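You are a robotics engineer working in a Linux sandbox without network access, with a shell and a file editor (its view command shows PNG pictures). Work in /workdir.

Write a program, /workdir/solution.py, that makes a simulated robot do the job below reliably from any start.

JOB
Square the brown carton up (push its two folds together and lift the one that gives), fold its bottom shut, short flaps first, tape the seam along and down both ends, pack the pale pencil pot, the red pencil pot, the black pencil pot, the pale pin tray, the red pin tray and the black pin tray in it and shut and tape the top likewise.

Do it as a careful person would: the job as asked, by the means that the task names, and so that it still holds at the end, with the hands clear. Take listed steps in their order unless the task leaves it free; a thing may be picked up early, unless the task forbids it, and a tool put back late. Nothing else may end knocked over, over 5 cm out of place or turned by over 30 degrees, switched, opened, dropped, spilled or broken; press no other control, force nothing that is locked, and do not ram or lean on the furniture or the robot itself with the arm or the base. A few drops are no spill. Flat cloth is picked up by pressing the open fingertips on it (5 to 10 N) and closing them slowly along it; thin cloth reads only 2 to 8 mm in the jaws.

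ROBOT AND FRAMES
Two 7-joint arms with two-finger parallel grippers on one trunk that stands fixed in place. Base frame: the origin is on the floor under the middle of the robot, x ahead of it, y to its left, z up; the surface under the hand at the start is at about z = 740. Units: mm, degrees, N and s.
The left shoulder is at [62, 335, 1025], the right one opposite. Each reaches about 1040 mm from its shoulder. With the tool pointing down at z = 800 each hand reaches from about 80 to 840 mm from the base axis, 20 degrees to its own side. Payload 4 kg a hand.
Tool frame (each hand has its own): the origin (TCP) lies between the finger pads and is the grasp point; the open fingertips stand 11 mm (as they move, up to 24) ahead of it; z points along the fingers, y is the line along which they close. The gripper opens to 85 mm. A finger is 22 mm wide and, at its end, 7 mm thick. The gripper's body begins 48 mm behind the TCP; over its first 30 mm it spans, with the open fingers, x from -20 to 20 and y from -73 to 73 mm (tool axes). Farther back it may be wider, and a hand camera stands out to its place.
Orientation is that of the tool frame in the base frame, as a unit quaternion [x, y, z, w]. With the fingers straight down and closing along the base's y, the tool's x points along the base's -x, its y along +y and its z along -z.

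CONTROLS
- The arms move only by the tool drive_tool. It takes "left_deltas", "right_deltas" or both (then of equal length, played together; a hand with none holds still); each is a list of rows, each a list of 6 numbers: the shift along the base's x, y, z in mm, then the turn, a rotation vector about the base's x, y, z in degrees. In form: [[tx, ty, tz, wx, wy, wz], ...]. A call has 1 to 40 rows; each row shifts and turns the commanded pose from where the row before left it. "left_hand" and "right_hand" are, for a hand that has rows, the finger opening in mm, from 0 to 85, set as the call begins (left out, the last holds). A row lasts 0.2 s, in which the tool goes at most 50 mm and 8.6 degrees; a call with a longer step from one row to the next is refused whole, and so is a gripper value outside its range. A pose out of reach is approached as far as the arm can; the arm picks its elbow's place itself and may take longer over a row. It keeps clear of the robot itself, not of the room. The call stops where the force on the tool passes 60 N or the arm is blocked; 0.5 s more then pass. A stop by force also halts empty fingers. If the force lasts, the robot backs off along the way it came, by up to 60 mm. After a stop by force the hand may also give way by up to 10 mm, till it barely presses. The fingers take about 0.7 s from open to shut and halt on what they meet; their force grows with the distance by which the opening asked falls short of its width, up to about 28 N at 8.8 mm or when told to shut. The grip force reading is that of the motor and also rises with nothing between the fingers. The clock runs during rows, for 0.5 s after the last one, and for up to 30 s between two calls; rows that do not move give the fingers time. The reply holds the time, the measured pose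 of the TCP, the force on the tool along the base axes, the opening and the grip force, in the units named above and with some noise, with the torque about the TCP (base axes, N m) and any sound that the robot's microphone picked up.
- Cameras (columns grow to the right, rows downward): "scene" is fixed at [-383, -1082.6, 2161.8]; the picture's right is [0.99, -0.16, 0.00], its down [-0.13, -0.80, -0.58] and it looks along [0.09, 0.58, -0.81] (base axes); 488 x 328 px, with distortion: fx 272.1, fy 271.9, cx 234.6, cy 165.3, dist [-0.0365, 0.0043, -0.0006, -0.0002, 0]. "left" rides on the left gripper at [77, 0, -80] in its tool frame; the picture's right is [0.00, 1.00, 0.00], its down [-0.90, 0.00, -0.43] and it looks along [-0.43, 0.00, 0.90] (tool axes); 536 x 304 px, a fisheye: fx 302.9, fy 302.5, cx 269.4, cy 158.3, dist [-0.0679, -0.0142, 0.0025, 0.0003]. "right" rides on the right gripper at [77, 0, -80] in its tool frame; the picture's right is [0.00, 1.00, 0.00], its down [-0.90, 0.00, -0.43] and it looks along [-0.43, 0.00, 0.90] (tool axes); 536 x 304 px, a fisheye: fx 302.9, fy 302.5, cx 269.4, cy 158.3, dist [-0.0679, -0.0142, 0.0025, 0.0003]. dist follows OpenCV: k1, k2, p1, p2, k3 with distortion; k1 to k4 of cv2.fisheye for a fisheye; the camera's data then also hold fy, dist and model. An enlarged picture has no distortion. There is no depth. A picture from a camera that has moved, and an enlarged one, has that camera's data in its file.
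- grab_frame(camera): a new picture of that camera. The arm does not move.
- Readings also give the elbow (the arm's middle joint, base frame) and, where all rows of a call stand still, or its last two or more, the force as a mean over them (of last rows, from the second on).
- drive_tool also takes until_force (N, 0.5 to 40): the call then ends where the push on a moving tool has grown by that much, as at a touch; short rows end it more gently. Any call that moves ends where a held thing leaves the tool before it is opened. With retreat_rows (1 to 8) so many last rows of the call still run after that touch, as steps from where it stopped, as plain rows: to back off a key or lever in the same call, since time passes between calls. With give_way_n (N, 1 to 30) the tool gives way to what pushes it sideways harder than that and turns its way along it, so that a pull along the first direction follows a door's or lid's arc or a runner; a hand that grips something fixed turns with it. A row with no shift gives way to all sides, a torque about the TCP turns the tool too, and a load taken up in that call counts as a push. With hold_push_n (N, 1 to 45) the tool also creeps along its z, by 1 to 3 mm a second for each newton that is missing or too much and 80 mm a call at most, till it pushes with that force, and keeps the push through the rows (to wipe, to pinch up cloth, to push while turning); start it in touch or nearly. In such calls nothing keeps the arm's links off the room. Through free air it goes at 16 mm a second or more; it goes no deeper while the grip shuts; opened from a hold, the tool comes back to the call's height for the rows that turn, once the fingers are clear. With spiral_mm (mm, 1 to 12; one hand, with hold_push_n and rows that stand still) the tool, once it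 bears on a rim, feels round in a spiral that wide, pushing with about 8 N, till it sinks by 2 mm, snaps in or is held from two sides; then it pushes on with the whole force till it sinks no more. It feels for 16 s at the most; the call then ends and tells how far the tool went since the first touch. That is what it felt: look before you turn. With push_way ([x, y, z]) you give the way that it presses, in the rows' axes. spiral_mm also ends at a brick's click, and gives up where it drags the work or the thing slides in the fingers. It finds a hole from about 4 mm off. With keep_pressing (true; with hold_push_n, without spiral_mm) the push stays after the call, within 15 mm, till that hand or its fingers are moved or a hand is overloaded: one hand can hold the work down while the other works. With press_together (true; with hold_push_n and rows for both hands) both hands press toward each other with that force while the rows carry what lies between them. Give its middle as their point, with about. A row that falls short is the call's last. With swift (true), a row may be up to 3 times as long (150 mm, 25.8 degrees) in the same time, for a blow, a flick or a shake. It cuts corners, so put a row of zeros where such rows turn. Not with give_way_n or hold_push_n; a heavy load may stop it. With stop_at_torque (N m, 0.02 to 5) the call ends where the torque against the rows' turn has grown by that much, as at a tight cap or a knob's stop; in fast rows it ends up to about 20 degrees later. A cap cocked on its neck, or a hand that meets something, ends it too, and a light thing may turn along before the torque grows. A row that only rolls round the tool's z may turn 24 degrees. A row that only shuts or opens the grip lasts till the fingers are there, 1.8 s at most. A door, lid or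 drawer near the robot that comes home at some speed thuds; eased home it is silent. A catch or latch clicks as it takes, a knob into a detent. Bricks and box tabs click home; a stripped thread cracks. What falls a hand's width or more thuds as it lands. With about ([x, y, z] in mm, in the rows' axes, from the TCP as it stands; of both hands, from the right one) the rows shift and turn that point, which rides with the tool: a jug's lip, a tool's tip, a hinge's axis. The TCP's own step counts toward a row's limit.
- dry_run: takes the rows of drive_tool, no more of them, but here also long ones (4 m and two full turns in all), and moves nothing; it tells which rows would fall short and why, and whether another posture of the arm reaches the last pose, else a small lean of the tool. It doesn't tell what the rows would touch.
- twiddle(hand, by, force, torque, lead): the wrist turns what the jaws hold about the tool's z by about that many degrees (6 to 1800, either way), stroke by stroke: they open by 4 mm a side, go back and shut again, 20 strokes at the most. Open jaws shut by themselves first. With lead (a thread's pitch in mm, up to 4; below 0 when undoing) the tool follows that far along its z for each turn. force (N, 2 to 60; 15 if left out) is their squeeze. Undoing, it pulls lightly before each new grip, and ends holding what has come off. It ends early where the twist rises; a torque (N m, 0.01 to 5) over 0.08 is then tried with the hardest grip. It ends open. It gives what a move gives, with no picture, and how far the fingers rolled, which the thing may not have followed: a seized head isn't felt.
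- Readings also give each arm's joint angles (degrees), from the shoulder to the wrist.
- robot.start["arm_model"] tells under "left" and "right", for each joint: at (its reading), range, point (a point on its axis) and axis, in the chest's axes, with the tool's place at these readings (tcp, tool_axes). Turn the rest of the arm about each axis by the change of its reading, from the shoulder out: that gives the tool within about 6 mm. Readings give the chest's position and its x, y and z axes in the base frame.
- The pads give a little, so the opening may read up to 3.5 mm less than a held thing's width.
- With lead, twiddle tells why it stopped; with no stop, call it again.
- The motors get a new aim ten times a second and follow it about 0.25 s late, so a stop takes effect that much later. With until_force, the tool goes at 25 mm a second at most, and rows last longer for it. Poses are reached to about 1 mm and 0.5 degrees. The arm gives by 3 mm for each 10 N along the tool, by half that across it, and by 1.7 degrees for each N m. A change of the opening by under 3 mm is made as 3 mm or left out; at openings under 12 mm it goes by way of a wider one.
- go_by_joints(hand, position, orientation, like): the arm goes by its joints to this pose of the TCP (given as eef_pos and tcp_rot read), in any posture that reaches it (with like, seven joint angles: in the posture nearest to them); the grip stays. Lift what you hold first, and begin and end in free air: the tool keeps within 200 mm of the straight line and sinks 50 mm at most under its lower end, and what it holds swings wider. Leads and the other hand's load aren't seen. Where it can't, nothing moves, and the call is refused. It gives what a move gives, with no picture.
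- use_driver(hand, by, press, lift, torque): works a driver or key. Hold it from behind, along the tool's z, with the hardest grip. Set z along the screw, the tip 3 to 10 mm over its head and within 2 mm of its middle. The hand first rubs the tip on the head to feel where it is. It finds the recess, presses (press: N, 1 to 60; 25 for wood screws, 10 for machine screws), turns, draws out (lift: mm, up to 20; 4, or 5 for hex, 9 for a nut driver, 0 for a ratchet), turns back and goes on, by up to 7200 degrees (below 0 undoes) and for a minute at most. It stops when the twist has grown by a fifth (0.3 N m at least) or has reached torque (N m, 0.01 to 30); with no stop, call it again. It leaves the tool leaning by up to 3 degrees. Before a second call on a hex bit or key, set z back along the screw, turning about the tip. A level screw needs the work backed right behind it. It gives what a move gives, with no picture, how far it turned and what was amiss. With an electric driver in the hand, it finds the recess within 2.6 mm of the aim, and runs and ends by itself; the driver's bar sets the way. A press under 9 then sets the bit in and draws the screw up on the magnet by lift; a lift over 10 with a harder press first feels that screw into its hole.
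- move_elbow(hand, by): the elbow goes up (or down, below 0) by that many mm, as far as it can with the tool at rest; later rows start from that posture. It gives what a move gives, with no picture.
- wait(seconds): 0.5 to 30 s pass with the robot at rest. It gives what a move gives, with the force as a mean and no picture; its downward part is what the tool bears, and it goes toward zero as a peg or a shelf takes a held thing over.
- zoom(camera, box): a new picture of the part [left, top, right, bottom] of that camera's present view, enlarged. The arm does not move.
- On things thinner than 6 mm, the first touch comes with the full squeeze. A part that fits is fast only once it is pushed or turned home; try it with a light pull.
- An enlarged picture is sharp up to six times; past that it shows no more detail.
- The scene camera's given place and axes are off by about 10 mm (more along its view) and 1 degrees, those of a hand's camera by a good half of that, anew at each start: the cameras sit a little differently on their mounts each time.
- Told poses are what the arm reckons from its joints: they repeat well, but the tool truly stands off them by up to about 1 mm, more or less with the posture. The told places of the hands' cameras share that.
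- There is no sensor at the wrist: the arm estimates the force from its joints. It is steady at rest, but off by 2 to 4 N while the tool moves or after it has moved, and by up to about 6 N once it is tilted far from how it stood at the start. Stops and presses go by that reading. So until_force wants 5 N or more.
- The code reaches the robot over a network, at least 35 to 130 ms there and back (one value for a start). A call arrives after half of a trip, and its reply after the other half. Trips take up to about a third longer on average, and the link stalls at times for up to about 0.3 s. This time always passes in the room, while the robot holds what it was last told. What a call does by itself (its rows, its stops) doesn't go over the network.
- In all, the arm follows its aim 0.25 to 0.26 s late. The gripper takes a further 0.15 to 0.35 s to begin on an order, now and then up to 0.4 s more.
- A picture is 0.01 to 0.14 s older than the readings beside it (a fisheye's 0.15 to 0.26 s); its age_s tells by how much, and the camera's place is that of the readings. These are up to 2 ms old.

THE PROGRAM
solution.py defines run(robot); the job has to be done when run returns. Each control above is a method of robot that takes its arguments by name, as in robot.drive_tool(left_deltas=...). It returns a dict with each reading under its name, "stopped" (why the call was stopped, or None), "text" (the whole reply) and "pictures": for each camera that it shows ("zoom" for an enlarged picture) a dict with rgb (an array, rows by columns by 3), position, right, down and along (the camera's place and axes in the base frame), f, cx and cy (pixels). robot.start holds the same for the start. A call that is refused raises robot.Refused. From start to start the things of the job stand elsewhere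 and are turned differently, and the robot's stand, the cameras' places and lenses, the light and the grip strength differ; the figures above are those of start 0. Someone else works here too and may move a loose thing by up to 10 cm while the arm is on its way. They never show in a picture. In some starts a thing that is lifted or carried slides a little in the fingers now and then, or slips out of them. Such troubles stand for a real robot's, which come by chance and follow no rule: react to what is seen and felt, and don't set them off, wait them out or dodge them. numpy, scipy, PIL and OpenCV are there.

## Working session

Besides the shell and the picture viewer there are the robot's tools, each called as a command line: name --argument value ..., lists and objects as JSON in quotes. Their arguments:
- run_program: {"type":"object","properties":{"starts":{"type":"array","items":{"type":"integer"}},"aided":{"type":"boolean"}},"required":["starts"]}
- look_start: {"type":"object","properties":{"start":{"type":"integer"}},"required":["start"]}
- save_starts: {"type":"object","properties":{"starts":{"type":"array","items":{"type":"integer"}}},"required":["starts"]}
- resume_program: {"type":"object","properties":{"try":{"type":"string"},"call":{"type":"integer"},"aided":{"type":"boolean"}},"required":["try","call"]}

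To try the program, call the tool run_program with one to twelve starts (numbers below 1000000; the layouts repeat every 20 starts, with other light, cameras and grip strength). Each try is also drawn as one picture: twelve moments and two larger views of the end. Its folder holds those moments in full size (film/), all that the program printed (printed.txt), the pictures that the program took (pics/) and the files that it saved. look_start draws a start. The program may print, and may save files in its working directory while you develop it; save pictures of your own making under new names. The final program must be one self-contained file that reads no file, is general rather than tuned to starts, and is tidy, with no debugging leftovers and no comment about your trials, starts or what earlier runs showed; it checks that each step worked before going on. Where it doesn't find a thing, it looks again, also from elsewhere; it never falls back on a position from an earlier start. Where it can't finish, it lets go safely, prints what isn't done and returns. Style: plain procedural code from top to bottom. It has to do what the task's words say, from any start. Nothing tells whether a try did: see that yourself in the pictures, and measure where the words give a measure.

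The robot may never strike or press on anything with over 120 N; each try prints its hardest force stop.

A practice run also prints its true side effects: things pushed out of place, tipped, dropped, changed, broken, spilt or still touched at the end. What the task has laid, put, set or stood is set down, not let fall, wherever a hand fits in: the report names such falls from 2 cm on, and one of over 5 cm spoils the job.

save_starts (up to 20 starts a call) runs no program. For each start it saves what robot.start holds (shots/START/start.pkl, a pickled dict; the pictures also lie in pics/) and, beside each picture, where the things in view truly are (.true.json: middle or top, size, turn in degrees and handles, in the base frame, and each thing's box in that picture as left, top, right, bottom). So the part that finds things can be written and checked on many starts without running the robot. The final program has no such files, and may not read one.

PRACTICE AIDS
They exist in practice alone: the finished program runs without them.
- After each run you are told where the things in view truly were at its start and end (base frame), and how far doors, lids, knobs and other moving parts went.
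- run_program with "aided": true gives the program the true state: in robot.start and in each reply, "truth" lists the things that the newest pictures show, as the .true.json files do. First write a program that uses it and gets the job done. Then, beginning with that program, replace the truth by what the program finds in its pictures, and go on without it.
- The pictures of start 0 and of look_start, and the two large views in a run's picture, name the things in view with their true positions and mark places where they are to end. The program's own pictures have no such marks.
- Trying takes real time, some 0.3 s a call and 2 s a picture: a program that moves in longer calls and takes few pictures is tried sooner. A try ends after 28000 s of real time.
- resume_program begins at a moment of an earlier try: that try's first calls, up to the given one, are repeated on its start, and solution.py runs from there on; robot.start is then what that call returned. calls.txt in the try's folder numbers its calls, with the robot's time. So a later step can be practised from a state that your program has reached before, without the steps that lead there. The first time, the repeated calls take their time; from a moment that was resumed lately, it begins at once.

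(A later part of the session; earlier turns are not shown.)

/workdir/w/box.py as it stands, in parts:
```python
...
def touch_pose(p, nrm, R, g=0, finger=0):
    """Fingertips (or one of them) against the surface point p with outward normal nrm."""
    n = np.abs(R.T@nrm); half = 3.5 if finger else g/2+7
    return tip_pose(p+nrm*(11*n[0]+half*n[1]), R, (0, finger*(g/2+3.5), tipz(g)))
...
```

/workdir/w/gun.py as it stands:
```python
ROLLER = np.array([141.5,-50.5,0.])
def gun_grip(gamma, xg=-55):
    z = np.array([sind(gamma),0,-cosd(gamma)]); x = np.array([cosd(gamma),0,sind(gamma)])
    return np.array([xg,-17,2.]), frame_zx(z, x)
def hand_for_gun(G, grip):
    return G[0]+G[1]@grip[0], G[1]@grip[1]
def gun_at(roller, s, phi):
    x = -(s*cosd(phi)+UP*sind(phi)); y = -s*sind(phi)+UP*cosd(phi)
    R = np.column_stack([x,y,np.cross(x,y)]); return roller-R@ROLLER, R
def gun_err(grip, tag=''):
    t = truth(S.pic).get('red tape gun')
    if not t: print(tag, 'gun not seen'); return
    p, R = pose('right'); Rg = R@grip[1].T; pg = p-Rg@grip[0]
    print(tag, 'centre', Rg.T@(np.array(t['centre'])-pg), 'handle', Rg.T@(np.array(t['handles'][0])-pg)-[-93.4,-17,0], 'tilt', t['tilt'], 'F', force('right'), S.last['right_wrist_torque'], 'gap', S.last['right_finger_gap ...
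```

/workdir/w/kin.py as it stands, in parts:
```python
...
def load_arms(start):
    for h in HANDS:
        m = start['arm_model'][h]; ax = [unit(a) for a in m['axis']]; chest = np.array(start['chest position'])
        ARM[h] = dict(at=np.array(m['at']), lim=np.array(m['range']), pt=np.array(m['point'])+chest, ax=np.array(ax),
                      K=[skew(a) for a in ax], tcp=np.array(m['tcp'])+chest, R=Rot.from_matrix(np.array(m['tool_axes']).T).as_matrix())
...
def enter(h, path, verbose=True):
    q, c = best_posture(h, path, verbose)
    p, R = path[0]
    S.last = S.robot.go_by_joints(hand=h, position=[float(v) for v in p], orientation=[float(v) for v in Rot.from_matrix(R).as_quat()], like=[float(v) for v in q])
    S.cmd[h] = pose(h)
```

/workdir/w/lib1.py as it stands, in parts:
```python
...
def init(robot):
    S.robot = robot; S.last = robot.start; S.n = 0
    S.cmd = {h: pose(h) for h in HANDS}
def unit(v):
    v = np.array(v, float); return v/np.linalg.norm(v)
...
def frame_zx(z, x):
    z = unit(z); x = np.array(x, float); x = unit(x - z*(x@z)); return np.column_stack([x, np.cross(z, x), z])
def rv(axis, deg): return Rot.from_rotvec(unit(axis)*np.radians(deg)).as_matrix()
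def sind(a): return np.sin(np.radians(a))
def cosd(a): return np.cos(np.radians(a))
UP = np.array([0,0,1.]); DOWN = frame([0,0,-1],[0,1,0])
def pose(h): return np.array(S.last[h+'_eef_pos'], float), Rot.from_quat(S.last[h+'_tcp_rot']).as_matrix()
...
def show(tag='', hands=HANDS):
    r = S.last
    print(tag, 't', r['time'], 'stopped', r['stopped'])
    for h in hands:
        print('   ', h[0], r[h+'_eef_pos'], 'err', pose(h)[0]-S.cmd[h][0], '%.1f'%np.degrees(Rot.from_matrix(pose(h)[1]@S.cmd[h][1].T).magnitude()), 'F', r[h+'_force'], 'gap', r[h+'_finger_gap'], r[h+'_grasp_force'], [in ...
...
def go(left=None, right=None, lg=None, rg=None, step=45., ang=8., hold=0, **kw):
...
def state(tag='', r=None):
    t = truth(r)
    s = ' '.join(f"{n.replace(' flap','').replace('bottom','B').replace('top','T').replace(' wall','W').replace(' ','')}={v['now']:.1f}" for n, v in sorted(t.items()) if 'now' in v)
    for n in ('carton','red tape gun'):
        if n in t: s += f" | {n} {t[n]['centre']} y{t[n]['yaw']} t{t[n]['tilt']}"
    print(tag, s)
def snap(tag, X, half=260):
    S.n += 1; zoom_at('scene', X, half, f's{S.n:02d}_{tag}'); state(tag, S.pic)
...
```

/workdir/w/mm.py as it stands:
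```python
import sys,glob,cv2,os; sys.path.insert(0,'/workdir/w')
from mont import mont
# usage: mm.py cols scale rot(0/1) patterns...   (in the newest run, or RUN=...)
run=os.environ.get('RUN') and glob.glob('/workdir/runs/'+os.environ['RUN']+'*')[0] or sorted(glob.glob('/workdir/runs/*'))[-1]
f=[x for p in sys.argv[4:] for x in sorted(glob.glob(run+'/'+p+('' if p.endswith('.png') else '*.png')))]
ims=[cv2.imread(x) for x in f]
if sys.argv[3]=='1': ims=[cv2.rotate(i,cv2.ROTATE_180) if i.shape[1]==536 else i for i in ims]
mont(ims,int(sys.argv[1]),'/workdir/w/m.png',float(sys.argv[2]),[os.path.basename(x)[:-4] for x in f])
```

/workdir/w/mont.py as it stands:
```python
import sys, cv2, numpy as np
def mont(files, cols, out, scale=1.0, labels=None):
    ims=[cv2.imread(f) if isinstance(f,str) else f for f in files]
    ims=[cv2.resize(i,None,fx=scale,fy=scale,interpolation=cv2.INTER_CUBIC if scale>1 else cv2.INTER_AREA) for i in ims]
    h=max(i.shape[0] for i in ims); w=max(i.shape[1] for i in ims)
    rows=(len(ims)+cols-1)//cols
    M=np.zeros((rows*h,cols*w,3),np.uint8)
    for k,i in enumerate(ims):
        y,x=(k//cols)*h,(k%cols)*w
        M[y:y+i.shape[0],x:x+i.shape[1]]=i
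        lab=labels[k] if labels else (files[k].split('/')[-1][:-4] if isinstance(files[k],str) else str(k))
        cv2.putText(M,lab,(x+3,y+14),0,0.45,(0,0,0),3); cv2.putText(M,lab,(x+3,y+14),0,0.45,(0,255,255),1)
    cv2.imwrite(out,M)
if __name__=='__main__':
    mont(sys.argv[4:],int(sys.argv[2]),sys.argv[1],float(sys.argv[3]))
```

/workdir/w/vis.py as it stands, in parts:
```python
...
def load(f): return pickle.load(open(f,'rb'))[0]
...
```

View /workdir/w/m.png

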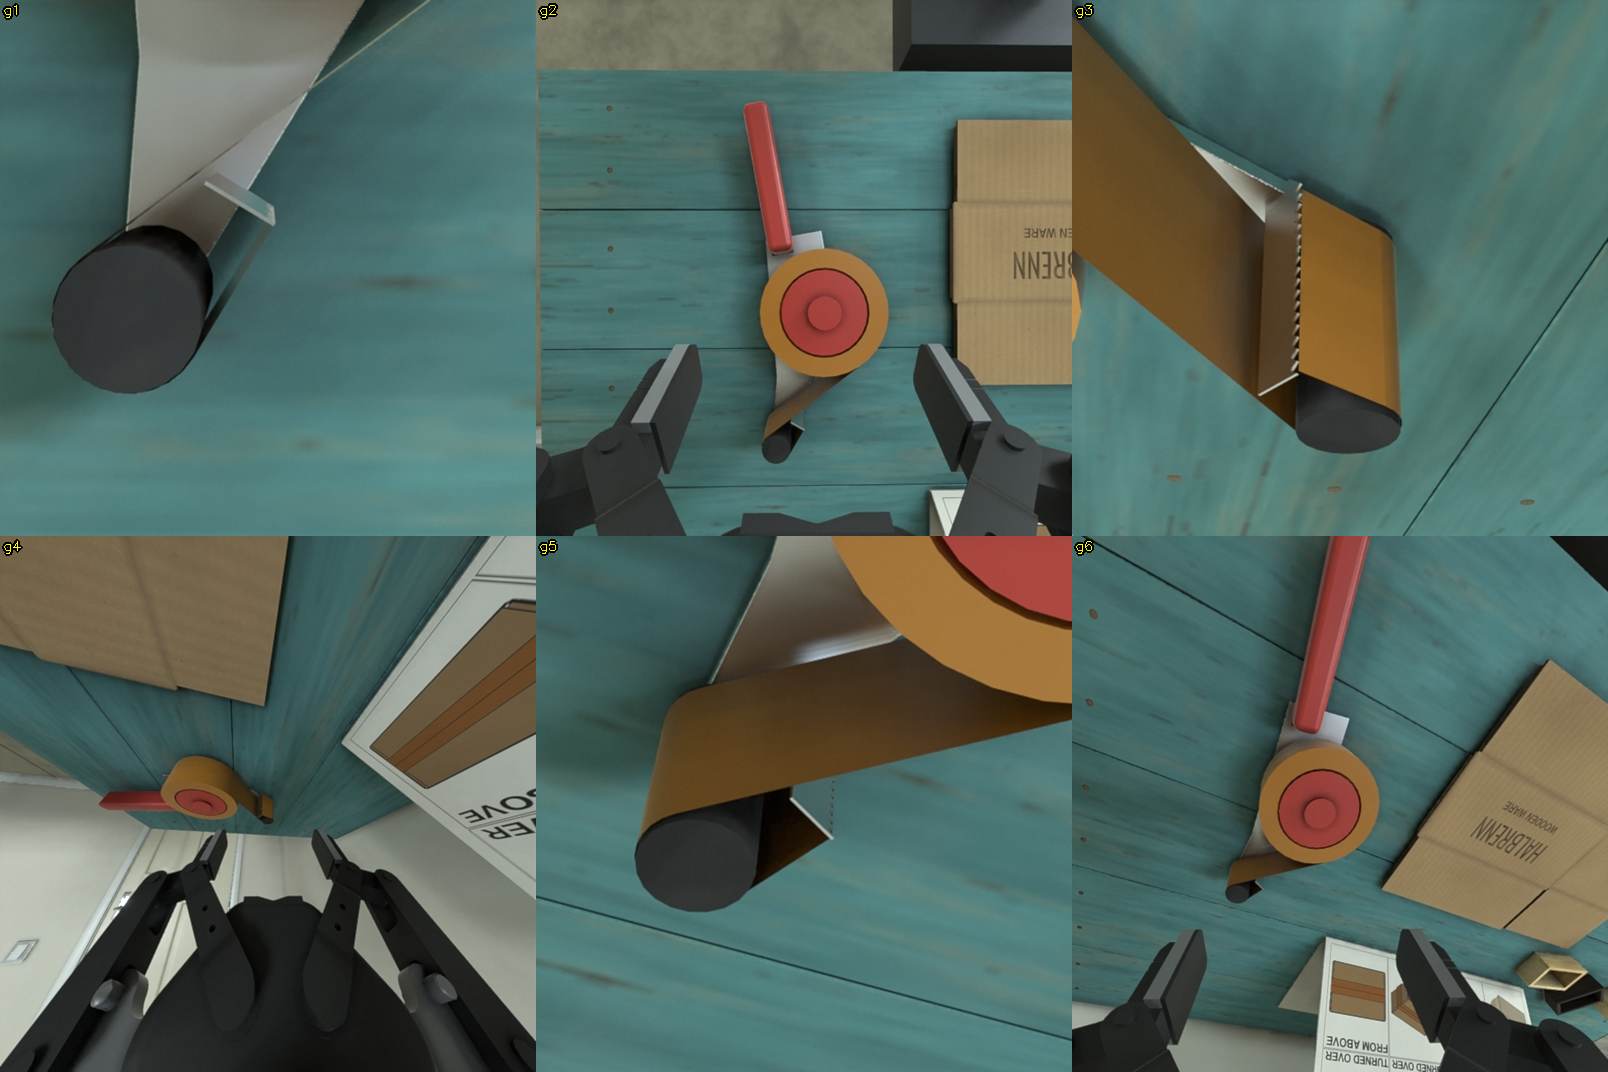

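```bash
cd /workdir; cat > w/e10.py <<'E'
def run(robot):
    init(robot); load_arms(robot.start)
    u = np.array([cosd(-87),sind(-87),0]); v = np.cross(UP, u)
    T = np.array([377.5,-231.5,917.])
    def P(a, b, z): return T+a*u+b*v+z*UP
    def up(ps, z): return (ps[0]+z*UP, ps[1])
    def rep(tag): show(tag); state('   ')
    G0 = (np.array([392,-571,769.]), rv(UP,10)); grip = gun_grip(45)
    p, R = hand_for_gun(G0, grip)
    def at(X, phi):
        G = gun_at(X,u,phi); p, R = hand_for_gun(G,grip); Q = rv(G[1][:,1], -2); return X+Q@(p-X), Q@R
    path = [(p+250*UP,R),(p,R),(p+250*UP,R), at(P(0,0,150),60), at(P(-160,0,100),100), at(P(-125,0,-50),100), at(P(125,0,13),42), at(P(125,0,-50),42)]
    go(left=up(pose('left'),50), right=up(pose('right'),50))
    go(left=(pose('left')[0]+[0,250,50], pose('left')[1]))
    enter('right', path)
    go(right=[(p-60*R[:,2]+10*UP,R),(p,R)], rg=60, hold=1)
    go(rg=0, hold=5); show('shut', ['right'])
    go(right=(p+60*UP,R), step=10)
    go(right=path[2:5], step=25, ang=5, hold=2); snap('up', P(-100,0,150), 300); gun_err(grip); show('up')
    d = unit(-u-v); RL = frame_zx(-(UP*cosd(45)+d*sind(45)), UP)
    hold = touch_pose(P(55,0,1.5), UP, RL, 85)
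    enter('left', [(hold[0]-150*RL[:,2]+60*UP, RL), up(hold,70), hold])
    go(left=up(hold,70), lg=85); snap('above', T, 250)
    go(left=up(hold,10), step=10); rep('h10')
    go(left=up(hold,-5), step=3, hold=2); rep('held'); snap('held', T, 250)
    go(right=[at(P(-160,0,-50),100), at(P(-135,0,-50),100)], step=25, hold=2); rep('near'); snap('near', P(-60,0,0), 200); gun_err(grip)
E
cat w/lib1.py w/kin.py w/box.py w/gun.py w/e10.py > solution.py
```

```text
(no output)
```

resume_program --try "022_start3" --call 78 --aided true

```text
start 3: the program ran to its end; ended at 211 s after 18 calls; force stops 0; side effects: carton back bottom is still touched; carton front bottom is still touched; tape gun is still touched; picture: runs/023_start3/film.png
truly, at the start (base frame, mm): brown carton middle [373.0, -155.0, 742.0], turned -90.0 degrees; pale pencil pot middle [572.0, 179.0, 775.0], turned -32.0 degrees; brown carton inside top [331.0, -155.0, 823.0], turned -90.0 degrees; red pencil pot middle [383.0, 103.0, 775.0], turned -168.0 degrees; black pencil pot middle [235.0, 185.0, 775.0], turned 3.0 degrees; pale pin tray middle [545.0, -47.0, 757.0], turned -80.0 degrees; red pin tray middle [345.0, 256.0, 757.0], turned 152.0 degrees; black pin tray middle [581.0, 64.0, 757.0], turned 144.0 degrees; leaflet middle [707.0, -235.0, 873.0], turned -90.0 degrees; brown carton front top flap middle [462.0, -155.0, 742.0], turned to 0.0 degrees (shut 90.0, open 0.0); brown carton left top flap middle [458.0, -125.0, 748.0], turned to 0.0 degrees (shut 90.0, open 0.0); brown carton back top flap middle [462.0, -315.0, 751.0], turned to 0.0 degrees (shut 90.0, open 0.0); brown carton left wall middle [373.0, -125.0, 748.0], turned to 2.0 degrees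 (shut 90.0, open 0.0); brown carton back wall middle [373.0, -315.0, 751.0], turned to 178.0 degrees (shut 90.0, open 0.0); brown carton left bottom flap middle [288.0, -125.0, 748.0], turned to 0.0 degrees (shut 90.0, open 0.0); brown carton front bottom flap middle [284.0, -155.0, 742.0], turned to 0.0 degrees (shut 90.0, open 0.0)
truly, at the end (base frame, mm): brown carton middle [295.0, -238.0, 869.0], turned -87.0 degrees; pale pencil pot middle [572.0, 179.0, 775.0], turned -32.0 degrees; brown carton inside top [376.0, -234.0, 911.0], turned -87.0 degrees; red pencil pot middle [383.0, 103.0, 775.0], turned -168.0 degrees; black pencil pot middle [235.0, 185.0, 775.0], turned 3.0 degrees; pale pin tray middle [545.0, -47.0, 757.0], turned -80.0 degrees; red pin tray middle [345.0, 256.0, 757.0], turned 152.0 degrees; black pin tray middle [581.0, 64.0, 757.0], turned 144.0 degrees; brown carton right bottom flap middle [378.0, -303.0, 913.0], turned to 89.7 degrees (shut 90.0, open 0.0); brown carton front bottom flap middle [335.0, -236.0, 918.0], turned to 89.2 degrees (shut 90.0, open 0.0); brown carton back bottom flap middle [417.0, -227.0, 918.0], turned to 88.6 degrees (shut 90.0, open 0.0); red tape gun middle [396.0, -383.0, 1005.0], turned 27.0 degrees; brown carton right wall middle [382.0, -343.0, 869.0], turned to 91.8 degrees (shut 90.0, open 0.0); brown carton back wall middle [458.0, -225.0, 869.0], turned to 88.2 degrees (shut 90.0, open 0.0); brown carton left bottom flap middle [374.0, -160.0, 913.0], turned to 89.7 degrees (shut 90.0, open 0.0); brown carton right top flap middle [381.0, -343.0, 784.0], turned to 0.0 degrees (shut 90.0, open 0.0)
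truly, parts that move: brown carton front top flap turns from 90 (shut) to 0 (open) degrees: 0 at the start, 0 to 0 on the way, 0 at the end; brown carton left top flap turns from 90 (shut) to 0 (open) degrees: 0 at the start, 0 to 0 on the way, 0 at the end; brown carton back top flap turns from 90 (shut) to 0 (open) degrees: 0 at the start, -1.5 to 1.4 on the way, 1.4 at the end; brown carton left wall turns from 90 (shut) to 0 (open) degrees: 2 at the start, 2 to 92.2 on the way, 91.8 at the end; brown carton back wall turns from 90 (shut) to 0 (open) degrees: 178 at the start, 87.8 to 178 on the way, 88.2 at the end; brown carton left bottom flap turns from 90 (shut) to 0 (open) degrees: 0 at the start, 0 to 92.7 on the way, 89.7 at the end; brown carton front bottom flap turns from 90 (shut) to 0 (open) degrees: 0 at the start, -1.4 to 90.3 on the way, 89.2 at the end; brown carton back bottom flap turns from 90 (shut) to 0 (open) degrees: -1.5 at the start, -1.9 to 90.3 on the way, 88.6 at the end
.0] y45.0 t63
 centre [ 0.   0.3 -2.7] handle [0.4 0.  1.2] tilt 63 F [ 0.9 -3.2 -4.1] [0.27, 0.15, -0.25] gap 22.0 19.8
up t 194.2 stopped None
    l [355.0, 96.0, 1159.8] err [-0.5 -1.2 -0.1] 0.0 F [-2.3, -2.5, -1.6] gap 0.0 12.7 [-12, -2, -22, 98, -35, 78, -6]
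    r [366.0, -393.5, 1183.3] err [   5.2 -388.5  -21.3] 43.4 F [0.9, -3.2, -4.1] gap 22.0 19.8 [-59, 27, -66, 66, 4, 117, 6]
  posture left cost 2.0 [  33   30  -71   94 -103  -64   96] [ 40  50 -55  93 -80 -55  83] max [ 40  50  71  94 103  64  96]
above backB=48.7 backW=88.2 frontB=52.0 leftB=88.6 leftW=91.8 rightB=88.7 rightW=91.8 | carton [296.0, -238.0, 869.0] y-87.0 t90 | red tape gun [386.0, -357.0, 1143.0] y43.0 t63
h10 t 205.8 stopped None
    l [374.8, -282.0, 949.6] err [ 0.2 -0.8  5.5] 0.4 F [-1.1, -1.4, 4.9] gap 85.6 0.0 [40, 48, -55, 92, -83, -54, 85]
    r [365.9, -393.4, 1183.5] err [   5.1 -388.4  -21.1] 43.6 F [1.1, -1.2, -2.9] gap 22.0 19.3 [-59, 27, -66, 66, 4, 117, 6]
    backB=74.9 backW=88.2 frontB=71.3 leftB=89.3 rightB=89.2 rightT=0.0 rightW=91.8 | carton [296.0, -238.0, 869.0] y-87.0 t90 | red tape gun [385.0, -355.0, 1144.0] y45.0 t63
held t 207.8 stopped None
    l [375.9, -281.6, 936.1] err [ 1.3 -0.4  7. ] 0.2 F [-0.5, 1.0, 8.0] gap 86.5 1.0 [41, 49, -54, 93, -81, -54, 83]
    r [365.9, -393.4, 1183.5] err [   5.1 -388.4  -21.1] 43.6 F [1.3, -1.2, -2.9] gap 22.0 19.7 [-59, 27, -66, 66, 4, 117, 6]
    backB=87.2 backW=88.2 frontB=87.6 leftB=89.6 rightB=89.6 rightT=0.0 rightW=91.8 | carton [295.0, -238.0, 869.0] y-87.0 t90 | red tape gun [385.0, -354.0, 1144.0] y45.0 t63
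held backB=87.2 backW=88.2 frontB=87.6 leftB=89.6 rightB=89.6 rightT=0.0 rightW=91.8 | carton [295.0, -238.0, 869.0] y-87.0 t90 | red tape gun [385.0, -354.0, 1144.0] y45.0 t63
near t 210.6 stopped None
    l [374.9, -281.7, 934.7] err [ 0.3 -0.5  5.6] 0.1 F [-1.6, 0.5, 7.1] gap 86.5 1.5 [41, 49, -54, 93, -81, -54, 83]
    r [367.2, -418.3, 1033.7] err [   5.1 -388.4  -20.9] 43.4 F [1.2, -2.4, -3.4] gap 22.0 19.6 [-63, 33, -63, 88, 11, 94, 11]
    backB=88.6 backW=88.2 frontB=89.2 leftB=89.7 rightB=89.7 rightT=0.0 rightW=91.8 | carton [295.0, -238.0, 869.0] y-87.0 t90 | red tape gun [396.0, -382.0, 1005.0] y27.0 t43
near backB=88.6 backW=88.2 frontB=89.2 leftB=89.7 rightB=89.7 rightT=0.0 rightW=91.8 | carton [295.0, -238.0, 869.0] y-87.0 t90 | red tape gun [396.0, -383.0, 1005.0] y27.0 t43
 centre [-4.7 -0.7 12.1] handle [  0.7   0.2 -19.8] tilt 43 F [ 1.2 -2.4 -3.4] [-0.01, 0.36, -0.24] gap 22.0 19.6
```

```bash
cd /workdir; python3 w/mm.py 2 1.3 0 's0*.png' 's1*.png' 's2*.png'; cat > w/pr.sh <<'E'
#!/bin/bash
f=$(ls -d /workdir/runs/* | tail -1); [ -n "$RUN" ] && f=$(ls -d /workdir/runs/$RUN*)
sed 's/ stopped None//; s/ leftT=[^ ]*//; s/ rightT=[^ ]*//; s/ backW=[^ ]*//; s/ rightW=[^ ]*//; s/array//g' $f/printed.txt | cut -c1-${1:-170}
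E
chmod +x w/pr.sh; w/pr.sh | head -12
```

```text
  posture right cost 64.9 [-128   65 -111  118   46   51   17] [-52  69 -73  56  18 133   3] max [129  80 112 130  92 147  77]
shut t 186.1
    r [340.7, -597.6, 771.3] err [-0.1 -0.3  0.3] 0.2 F [0.4, -2.3, -2.8] gap 22.0 19.8 [-122, 81, -70, 130, 93, 25, 4]
up backB=48.7 frontB=52.0 leftB=88.6 leftW=91.8 rightB=88.7 | carton [296.0, -238.0, 869.0] y-87.0 t90 | red tape gun [384.0, -355.0, 1144.0] y45.0 t63
 centre [ 0.   0.3 -2.7] handle [0.4 0.  1.2] tilt 63 F [ 0.9 -3.2 -4.1] [0.27, 0.15, -0.25] gap 22.0 19.8
up t 194.2
    l [355.0, 96.0, 1159.8] err [-0.5 -1.2 -0.1] 0.0 F [-2.3, -2.5, -1.6] gap 0.0 12.7 [-12, -2, -22, 98, -35, 78, -6]
    r [366.0, -393.5, 1183.3] err [   5.2 -388.5  -21.3] 43.4 F [0.9, -3.2, -4.1] gap 22.0 19.8 [-59, 27, -66, 66, 4, 117, 6]
  posture left cost 2.0 [  33   30  -71   94 -103  -64   96] [ 40  50 -55  93 -80 -55  83] max [ 40  50  71  94 103  64  96]
above backB=48.7 frontB=52.0 leftB=88.6 leftW=91.8 rightB=88.7 | carton [296.0, -238.0, 869.0] y-87.0 t90 | red tape gun [386.0, -357.0, 1143.0] y43.0 t63
h10 t 205.8
    l [374.8, -282.0, 949.6] err [ 0.2 -0.8  5.5] 0.4 F [-1.1, -1.4, 4.9] gap 85.6 0.0 [40, 48, -55, 92, -83, -54, 85]
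```

View /workdir/w/m.png

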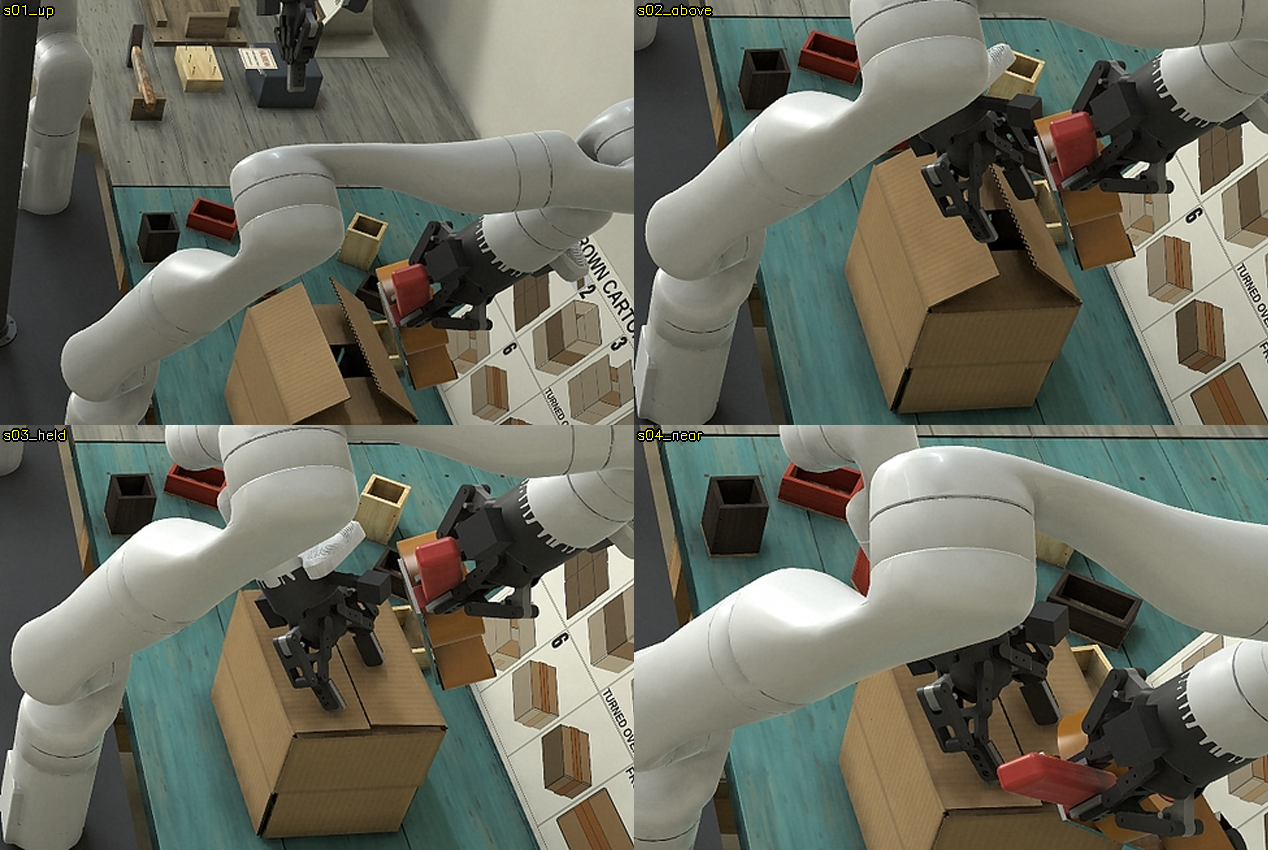

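```bash
cd /workdir; cat > w/t3.py <<'E'
import sys
exec(open('w/lib1.py').read()); exec(open('w/kin.py').read()); exec(open('w/gun.py').read())
d=pickle.load(open('shots/3/start.pkl','rb')); load_arms(d)
SH={'right':np.array([60,-332,1025.]),'left':np.array([60,332,1025.])}
def feas(h,p,R):
    # best margin (deg) over elbow swivel: J6, J4, with elbow not low
    W=p-310*R[:,2]; dv=W-SH[h]; L=np.linalg.norm(dv)
    if L>725 or L<255: return -min(abs(L-725),abs(L-255))/3
    e=dv/L; a=(421**2-314**2+L*L)/(2*L); r=np.sqrt(max(421**2-a*a,0))
    e1=unit(UP-e*e[2]); e2=np.cross(e,e1); ps=np.radians(np.arange(-75,76,5))
    E=SH[h]+a*e+r*(np.cos(ps)[:,None]*e1+np.sin(ps)[:,None]*e2)
    j6=np.degrees(np.arccos(((W-E)/314)@R[:,2]))
    return min((117-j6).max(), (735-L)/3, (L-240)/3)
for top in (917,836):
  for gam in (20,45,58):
    grip=gun_grip(gam); print('top',top,'gamma',gam)
    print('            '+' '.join('%4d'%s for s in range(-180,180,15)))
    for c in ((350,-130),(350,-300),(450,-130),(450,-230),(450,-380),(580,-200),(580,-350)):
        row=[]
        for sg in range(-180,180,15):
            s=np.array([cosd(sg),sind(sg),0]); T=np.array([*c,top])
            m=[feas('right',*hand_for_gun(gun_at(T+a*s+z*UP,s,ph),grip)) for a,z,ph in ((-140,-50,85),(-125,13,85),(0,13,60),(125,13,42),(135,-50,42))]
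            row.append(min(m))
        print('%-12s'%str(c)+' '.join('%4d'%x if x>-10 else '   .' for x in row))
E
python3 w/t3.py
```

```text
top 917 gamma 20
            -180 -165 -150 -135 -120 -105  -90  -75  -60  -45  -30  -15    0   15   30   45   60   75   90  105  120  135  150  165
(350, -130)    .    .   10   24   10   -3    .    .    .    .    .    .    .    .    .    0    9    .    .    .    .    .    .    .
(350, -300)   11   19    8   -3    .    .    .    .    .    .   -5   -2    0   15    6    .    .    .    .    .    .    .    .    .
(450, -130)    .   -8   17    0    .    .    .    .    .    .    .    .    .    .    .    .    7    .    .    .    5    .    .    .
(450, -230)    .   23   11   -6    .    .    .    .    .    .    .    .    .    .   -9    8    .    .    .   -6    .    .    .    .
(450, -380)   23    6    .    .    .    .    .    .    .    .    .    .    .    4   -8    .    .    .    .    .    .    .    .    0
(580, -200)    0    .    .    .    .    .    .    .    .    .    .    .    .    .    .    .    4    5   10   27   16    .    .    .
(580, -350)   -9    .    .    .    .    .    .    .    .    .    .    .    .    .    .    9   -4    6   23   12    .    .    .    0
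top 917 gamma 45
            -180 -165 -150 -135 -120 -105  -90  -75  -60  -45  -30  -15    0   15   30   45   60   75   90  105  120  135  150  165
(350, -130)    .    .   -1   23   12    3   -4    .    .    .    .    .    .    .    .    .    .    4   11   14   23   30   19   -2
(350, -300)   10   22   16    6   -3    .    .    .    .    .    .    .    .   -8   -5   11    7    8   15   26   17   13   -4   -5
(450, -130)    .    .   14    1   -6    .    .    .    .    .    .    .    .    .    .    .    .   -6   21   31   44   35   12    .
(450, -230)    .    9   12    0   -1    .    .    .    .    .    .    .    .    .    .    .   -1   18   23   35   31   16    .    .
(450, -380)   21    8   -2    .    .    .    .    .    .    .    .    .    .    .   -9   14   18   26   37   25    0    .    .    .
(580, -200)    .    .    .    .    .    .    .    .    .    .    .    .    .    .    .    .    .   -7   26   60   56   25    .    .
(580, -350)    .    .    .    .    .    .    .    .    .    .    .    .    .    .    .    .   -1   33   61   51   20    .    .    .
top 917 gamma 58
            -180 -165 -150 -135 -120 -105  -90  -75  -60  -45  -30  -15    0   15   30   45   60   75   90  105  120  135  150  165
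(350, -130)   -4    .   -3   22   16    9    3   -8    .    .    .    .    .    .    .    .    .    .    4   23   38   50   39   21
(350, -300)   11   24   21   13    4   -6    .    .   -9    .    .    .    .    .   -8   -6    9   22   34   43   35   28   13    6
(450, -130)    .    .    5    5   -2   -4   -5    .    .    .    .    .    .    .    .    .    .    .    2   29   47   57   35    0
(450, -230)    .   -2   14    5   -1   -7    .    .    .    .    .    .    .    .    .    .    .    5   27   44   53   38    9    .
(450, -380)   14   12    4   -2   -7    .    .    .    .    .    .    .    .    .    .   -4   17   35   50   46   25   -5    .    .
(580, -200)    .    .    .    .    .    .    .    .    .    .    .    .    .    .    .    .    .    .    6   38   54   40   13    .
(580, -350)    .    .    .    .    .    .    .    .    .    .    .    .    .    .    .    .    .   12   44   57   43    9    .    .
top 836 gamma 20
            -180 -165 -150 -135 -120 -105  -90  -75  -60  -45  -30  -15    0   15   30   45   60   75   90  105  120  135  150  165
(350, -130)    .    .    8   30   16    1    .    .    .    .    .    .    .    .    .    3   -7    .    .    .    .    .    .    .
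(350, -300)    8   26   14    3   -5    .    .    .    .   -4   -4   -8    4   17    .    .    .    .    .    .    .    .    .    .
(450, -130)    .    .   22    7   -6    .    .    .    .    .    .    .    .    .    .    .   -5    .    .    .    .    .    .    .
(450, -230)    .   21   18    1    .    .    .    .    .    .    .    .    .    .   -8   -8    .    .    .    .    .    .    .    .
(450, -380)   28   13   -2    .    .    .    .    .    .    .    .    .    .    6    .    .    .    .    .    .    .    .    .   -3
(580, -200)   -3   -8    .    .    .    .    .    .    .    .    .    .    .    .    .    .    0    .   -6   15   -2    .    .    .
(580, -350)   -4    .    .    .    .    .    .    .    .    .    .    .    .    .    .   -6    .   -9    9   -8    .    .    .   -3
top 836 gamma 45
            -180 -165 -150 -135 -120 -105  -90  -75  -60  -45  -30  -15    0   15   30   45   60   75   90  105  120  135  150  165
(350, -130)    .    .    .   19   23   14    4   -9    .    .    .    .    .    .    .    .   -7    .    .    .   -3    8   -9    .
(350, -300)   -5   21   25   16    6   -3    .    .   -3    .    .    .    .   -3   -3    .    .    .    .   -1    .    .    .    .
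(450, -130)    .    .   -1   15    2   -1   -8    .    .    .    .    .    .    .    .    .    .    0    0   12   27   15   -3    .
(450, -230)    .   -7   24   12    2   -4    .    .    .    .    .    .    .    .    .    .   -5   -8   -2   16   10   -5    .    .
(450, -380)   12   20   10    1   -9    .    .    .    .    .    .    .    .    .   -4    .   -9    6   17   -2    .    .    .    .
(580, -200)    .   -4    .    .    .    .    .    .    .    .    .    .    .    .    .    .    .   -1   33   49   39   16    .    .
(580, -350)    0    .    .    .    .    .    .    .    .    .    .    .    .    .    .    .    8   32   46   34   10    .    .    .
top 836 gamma 58
            -180 -165 -150 -135 -120 -105  -90  -75  -60  -45  -30  -15    0   15   30   45   60   75   90  105  120  135  150  165
(350, -130)    .    .    .    9   28   22   14    1    .   -4    .    .    .    .    .    .    .   -2    7   12   22   30   16    7
(350, -300)   -7   14   30   23   14    4   -5    .    .    .    .    .    .    .   -1   -4   -6   -2   11   23   10   -2   -5    .
(450, -130)    .    .    .   19   12    4    0    .    .    .    .    .    .    .    .    .    .    .   11   35   47   37   24    .
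(450, -230)    .    .   18   20   13    8   -8   -5    .    .    .    .    .    .    .    .   -9   15   25   37   33   19    .    .
(450, -380)   -4   25   18   12    2    .    .    .    .    .    .    .    .    .    .    3   18   27   40   24   12    .    .    .
(580, -200)    .    .    .    .    .    .    .    .    .    .    .    .    .    .    .    .    .    .   13   47   62   39   -5    .
(580, -350)    .   -8    .    .    .    .    .    .    .    .    .    .    .    .    .    .    .   20   53   57   33    .    .    .
```

```bash
cd /workdir; cat runs/023_start3/calls.txt | tail -20 | tr '\n' ';'; cat > w/e11.py <<'E'
def run(robot):
    init(robot); load_arms(robot.start)
    u = np.array([cosd(-87),sind(-87),0]); v = np.cross(UP, u)
    T = np.array([377.5,-231.5,917.])
    def P(a, b, z): return T+a*u+b*v+z*UP
    def up(ps, z): return (ps[0]+z*UP, ps[1])
    def rep(tag): show(tag); state('   ')
    grip = gun_grip(45)
    def at(X, phi):
        G = gun_at(X,-u,phi); p, R = hand_for_gun(G,grip); Q = rv(G[1][:,1], -2); return X+Q@(p-X), Q@R
    path = [at(P(200,0,60),95), at(P(125,0,-50),95), at(P(125,0,13),95), at(P(0,0,13),60), at(P(-125,0,13),42), at(P(-125,0,-50),42)]
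    go(right=(pose('right')[0]+[60,80,330], pose('right')[1]), step=30)
    enter('right', path)
    snap('up', P(100,0,150), 300); gun_err(grip); show('up')
    RL = frame_zx(-(UP*cosd(35)-u*sind(35)), UP)
    hold = touch_pose(P(-60,0,1.5), UP, RL, 85)
    enter('left', [up(hold,180), up(hold,70), hold])
    go(left=up(hold,70), lg=85)
    go(left=up(hold,10), step=10)
    go(left=up(hold,-7), step=3, hold=2); rep('held')
    go(right=[at(P(160,0,-50),95), at(P(135,0,-50),95)], step=25, hold=2); rep('near'); snap('near', P(80,0,0), 150); gun_err(grip)
E
cat w/lib1.py w/kin.py w/box.py w/gun.py w/e11.py > solution.py
```

```text
77 170.5 s drive_tool;78 173.7 s drive_tool;79 174.8 s drive_tool;80 176.6 s drive_tool;81 181.3 s go_by_joints;82 183.5 s drive_tool;83 186.1 s drive_tool;84 187.9 s drive_tool;85 193.2 s drive_tool;86 194.2 s drive_tool;87 194.3 s grab_frame;88 194.5 s zoom;89 202.4 s go_by_joints;90 203.8 s drive_tool;91 204.0 s zoom;92 205.8 s drive_tool;93 207.8 s drive_tool;94 208.0 s zoom;95 210.6 s drive_tool;96 210.7 s zoom;
```

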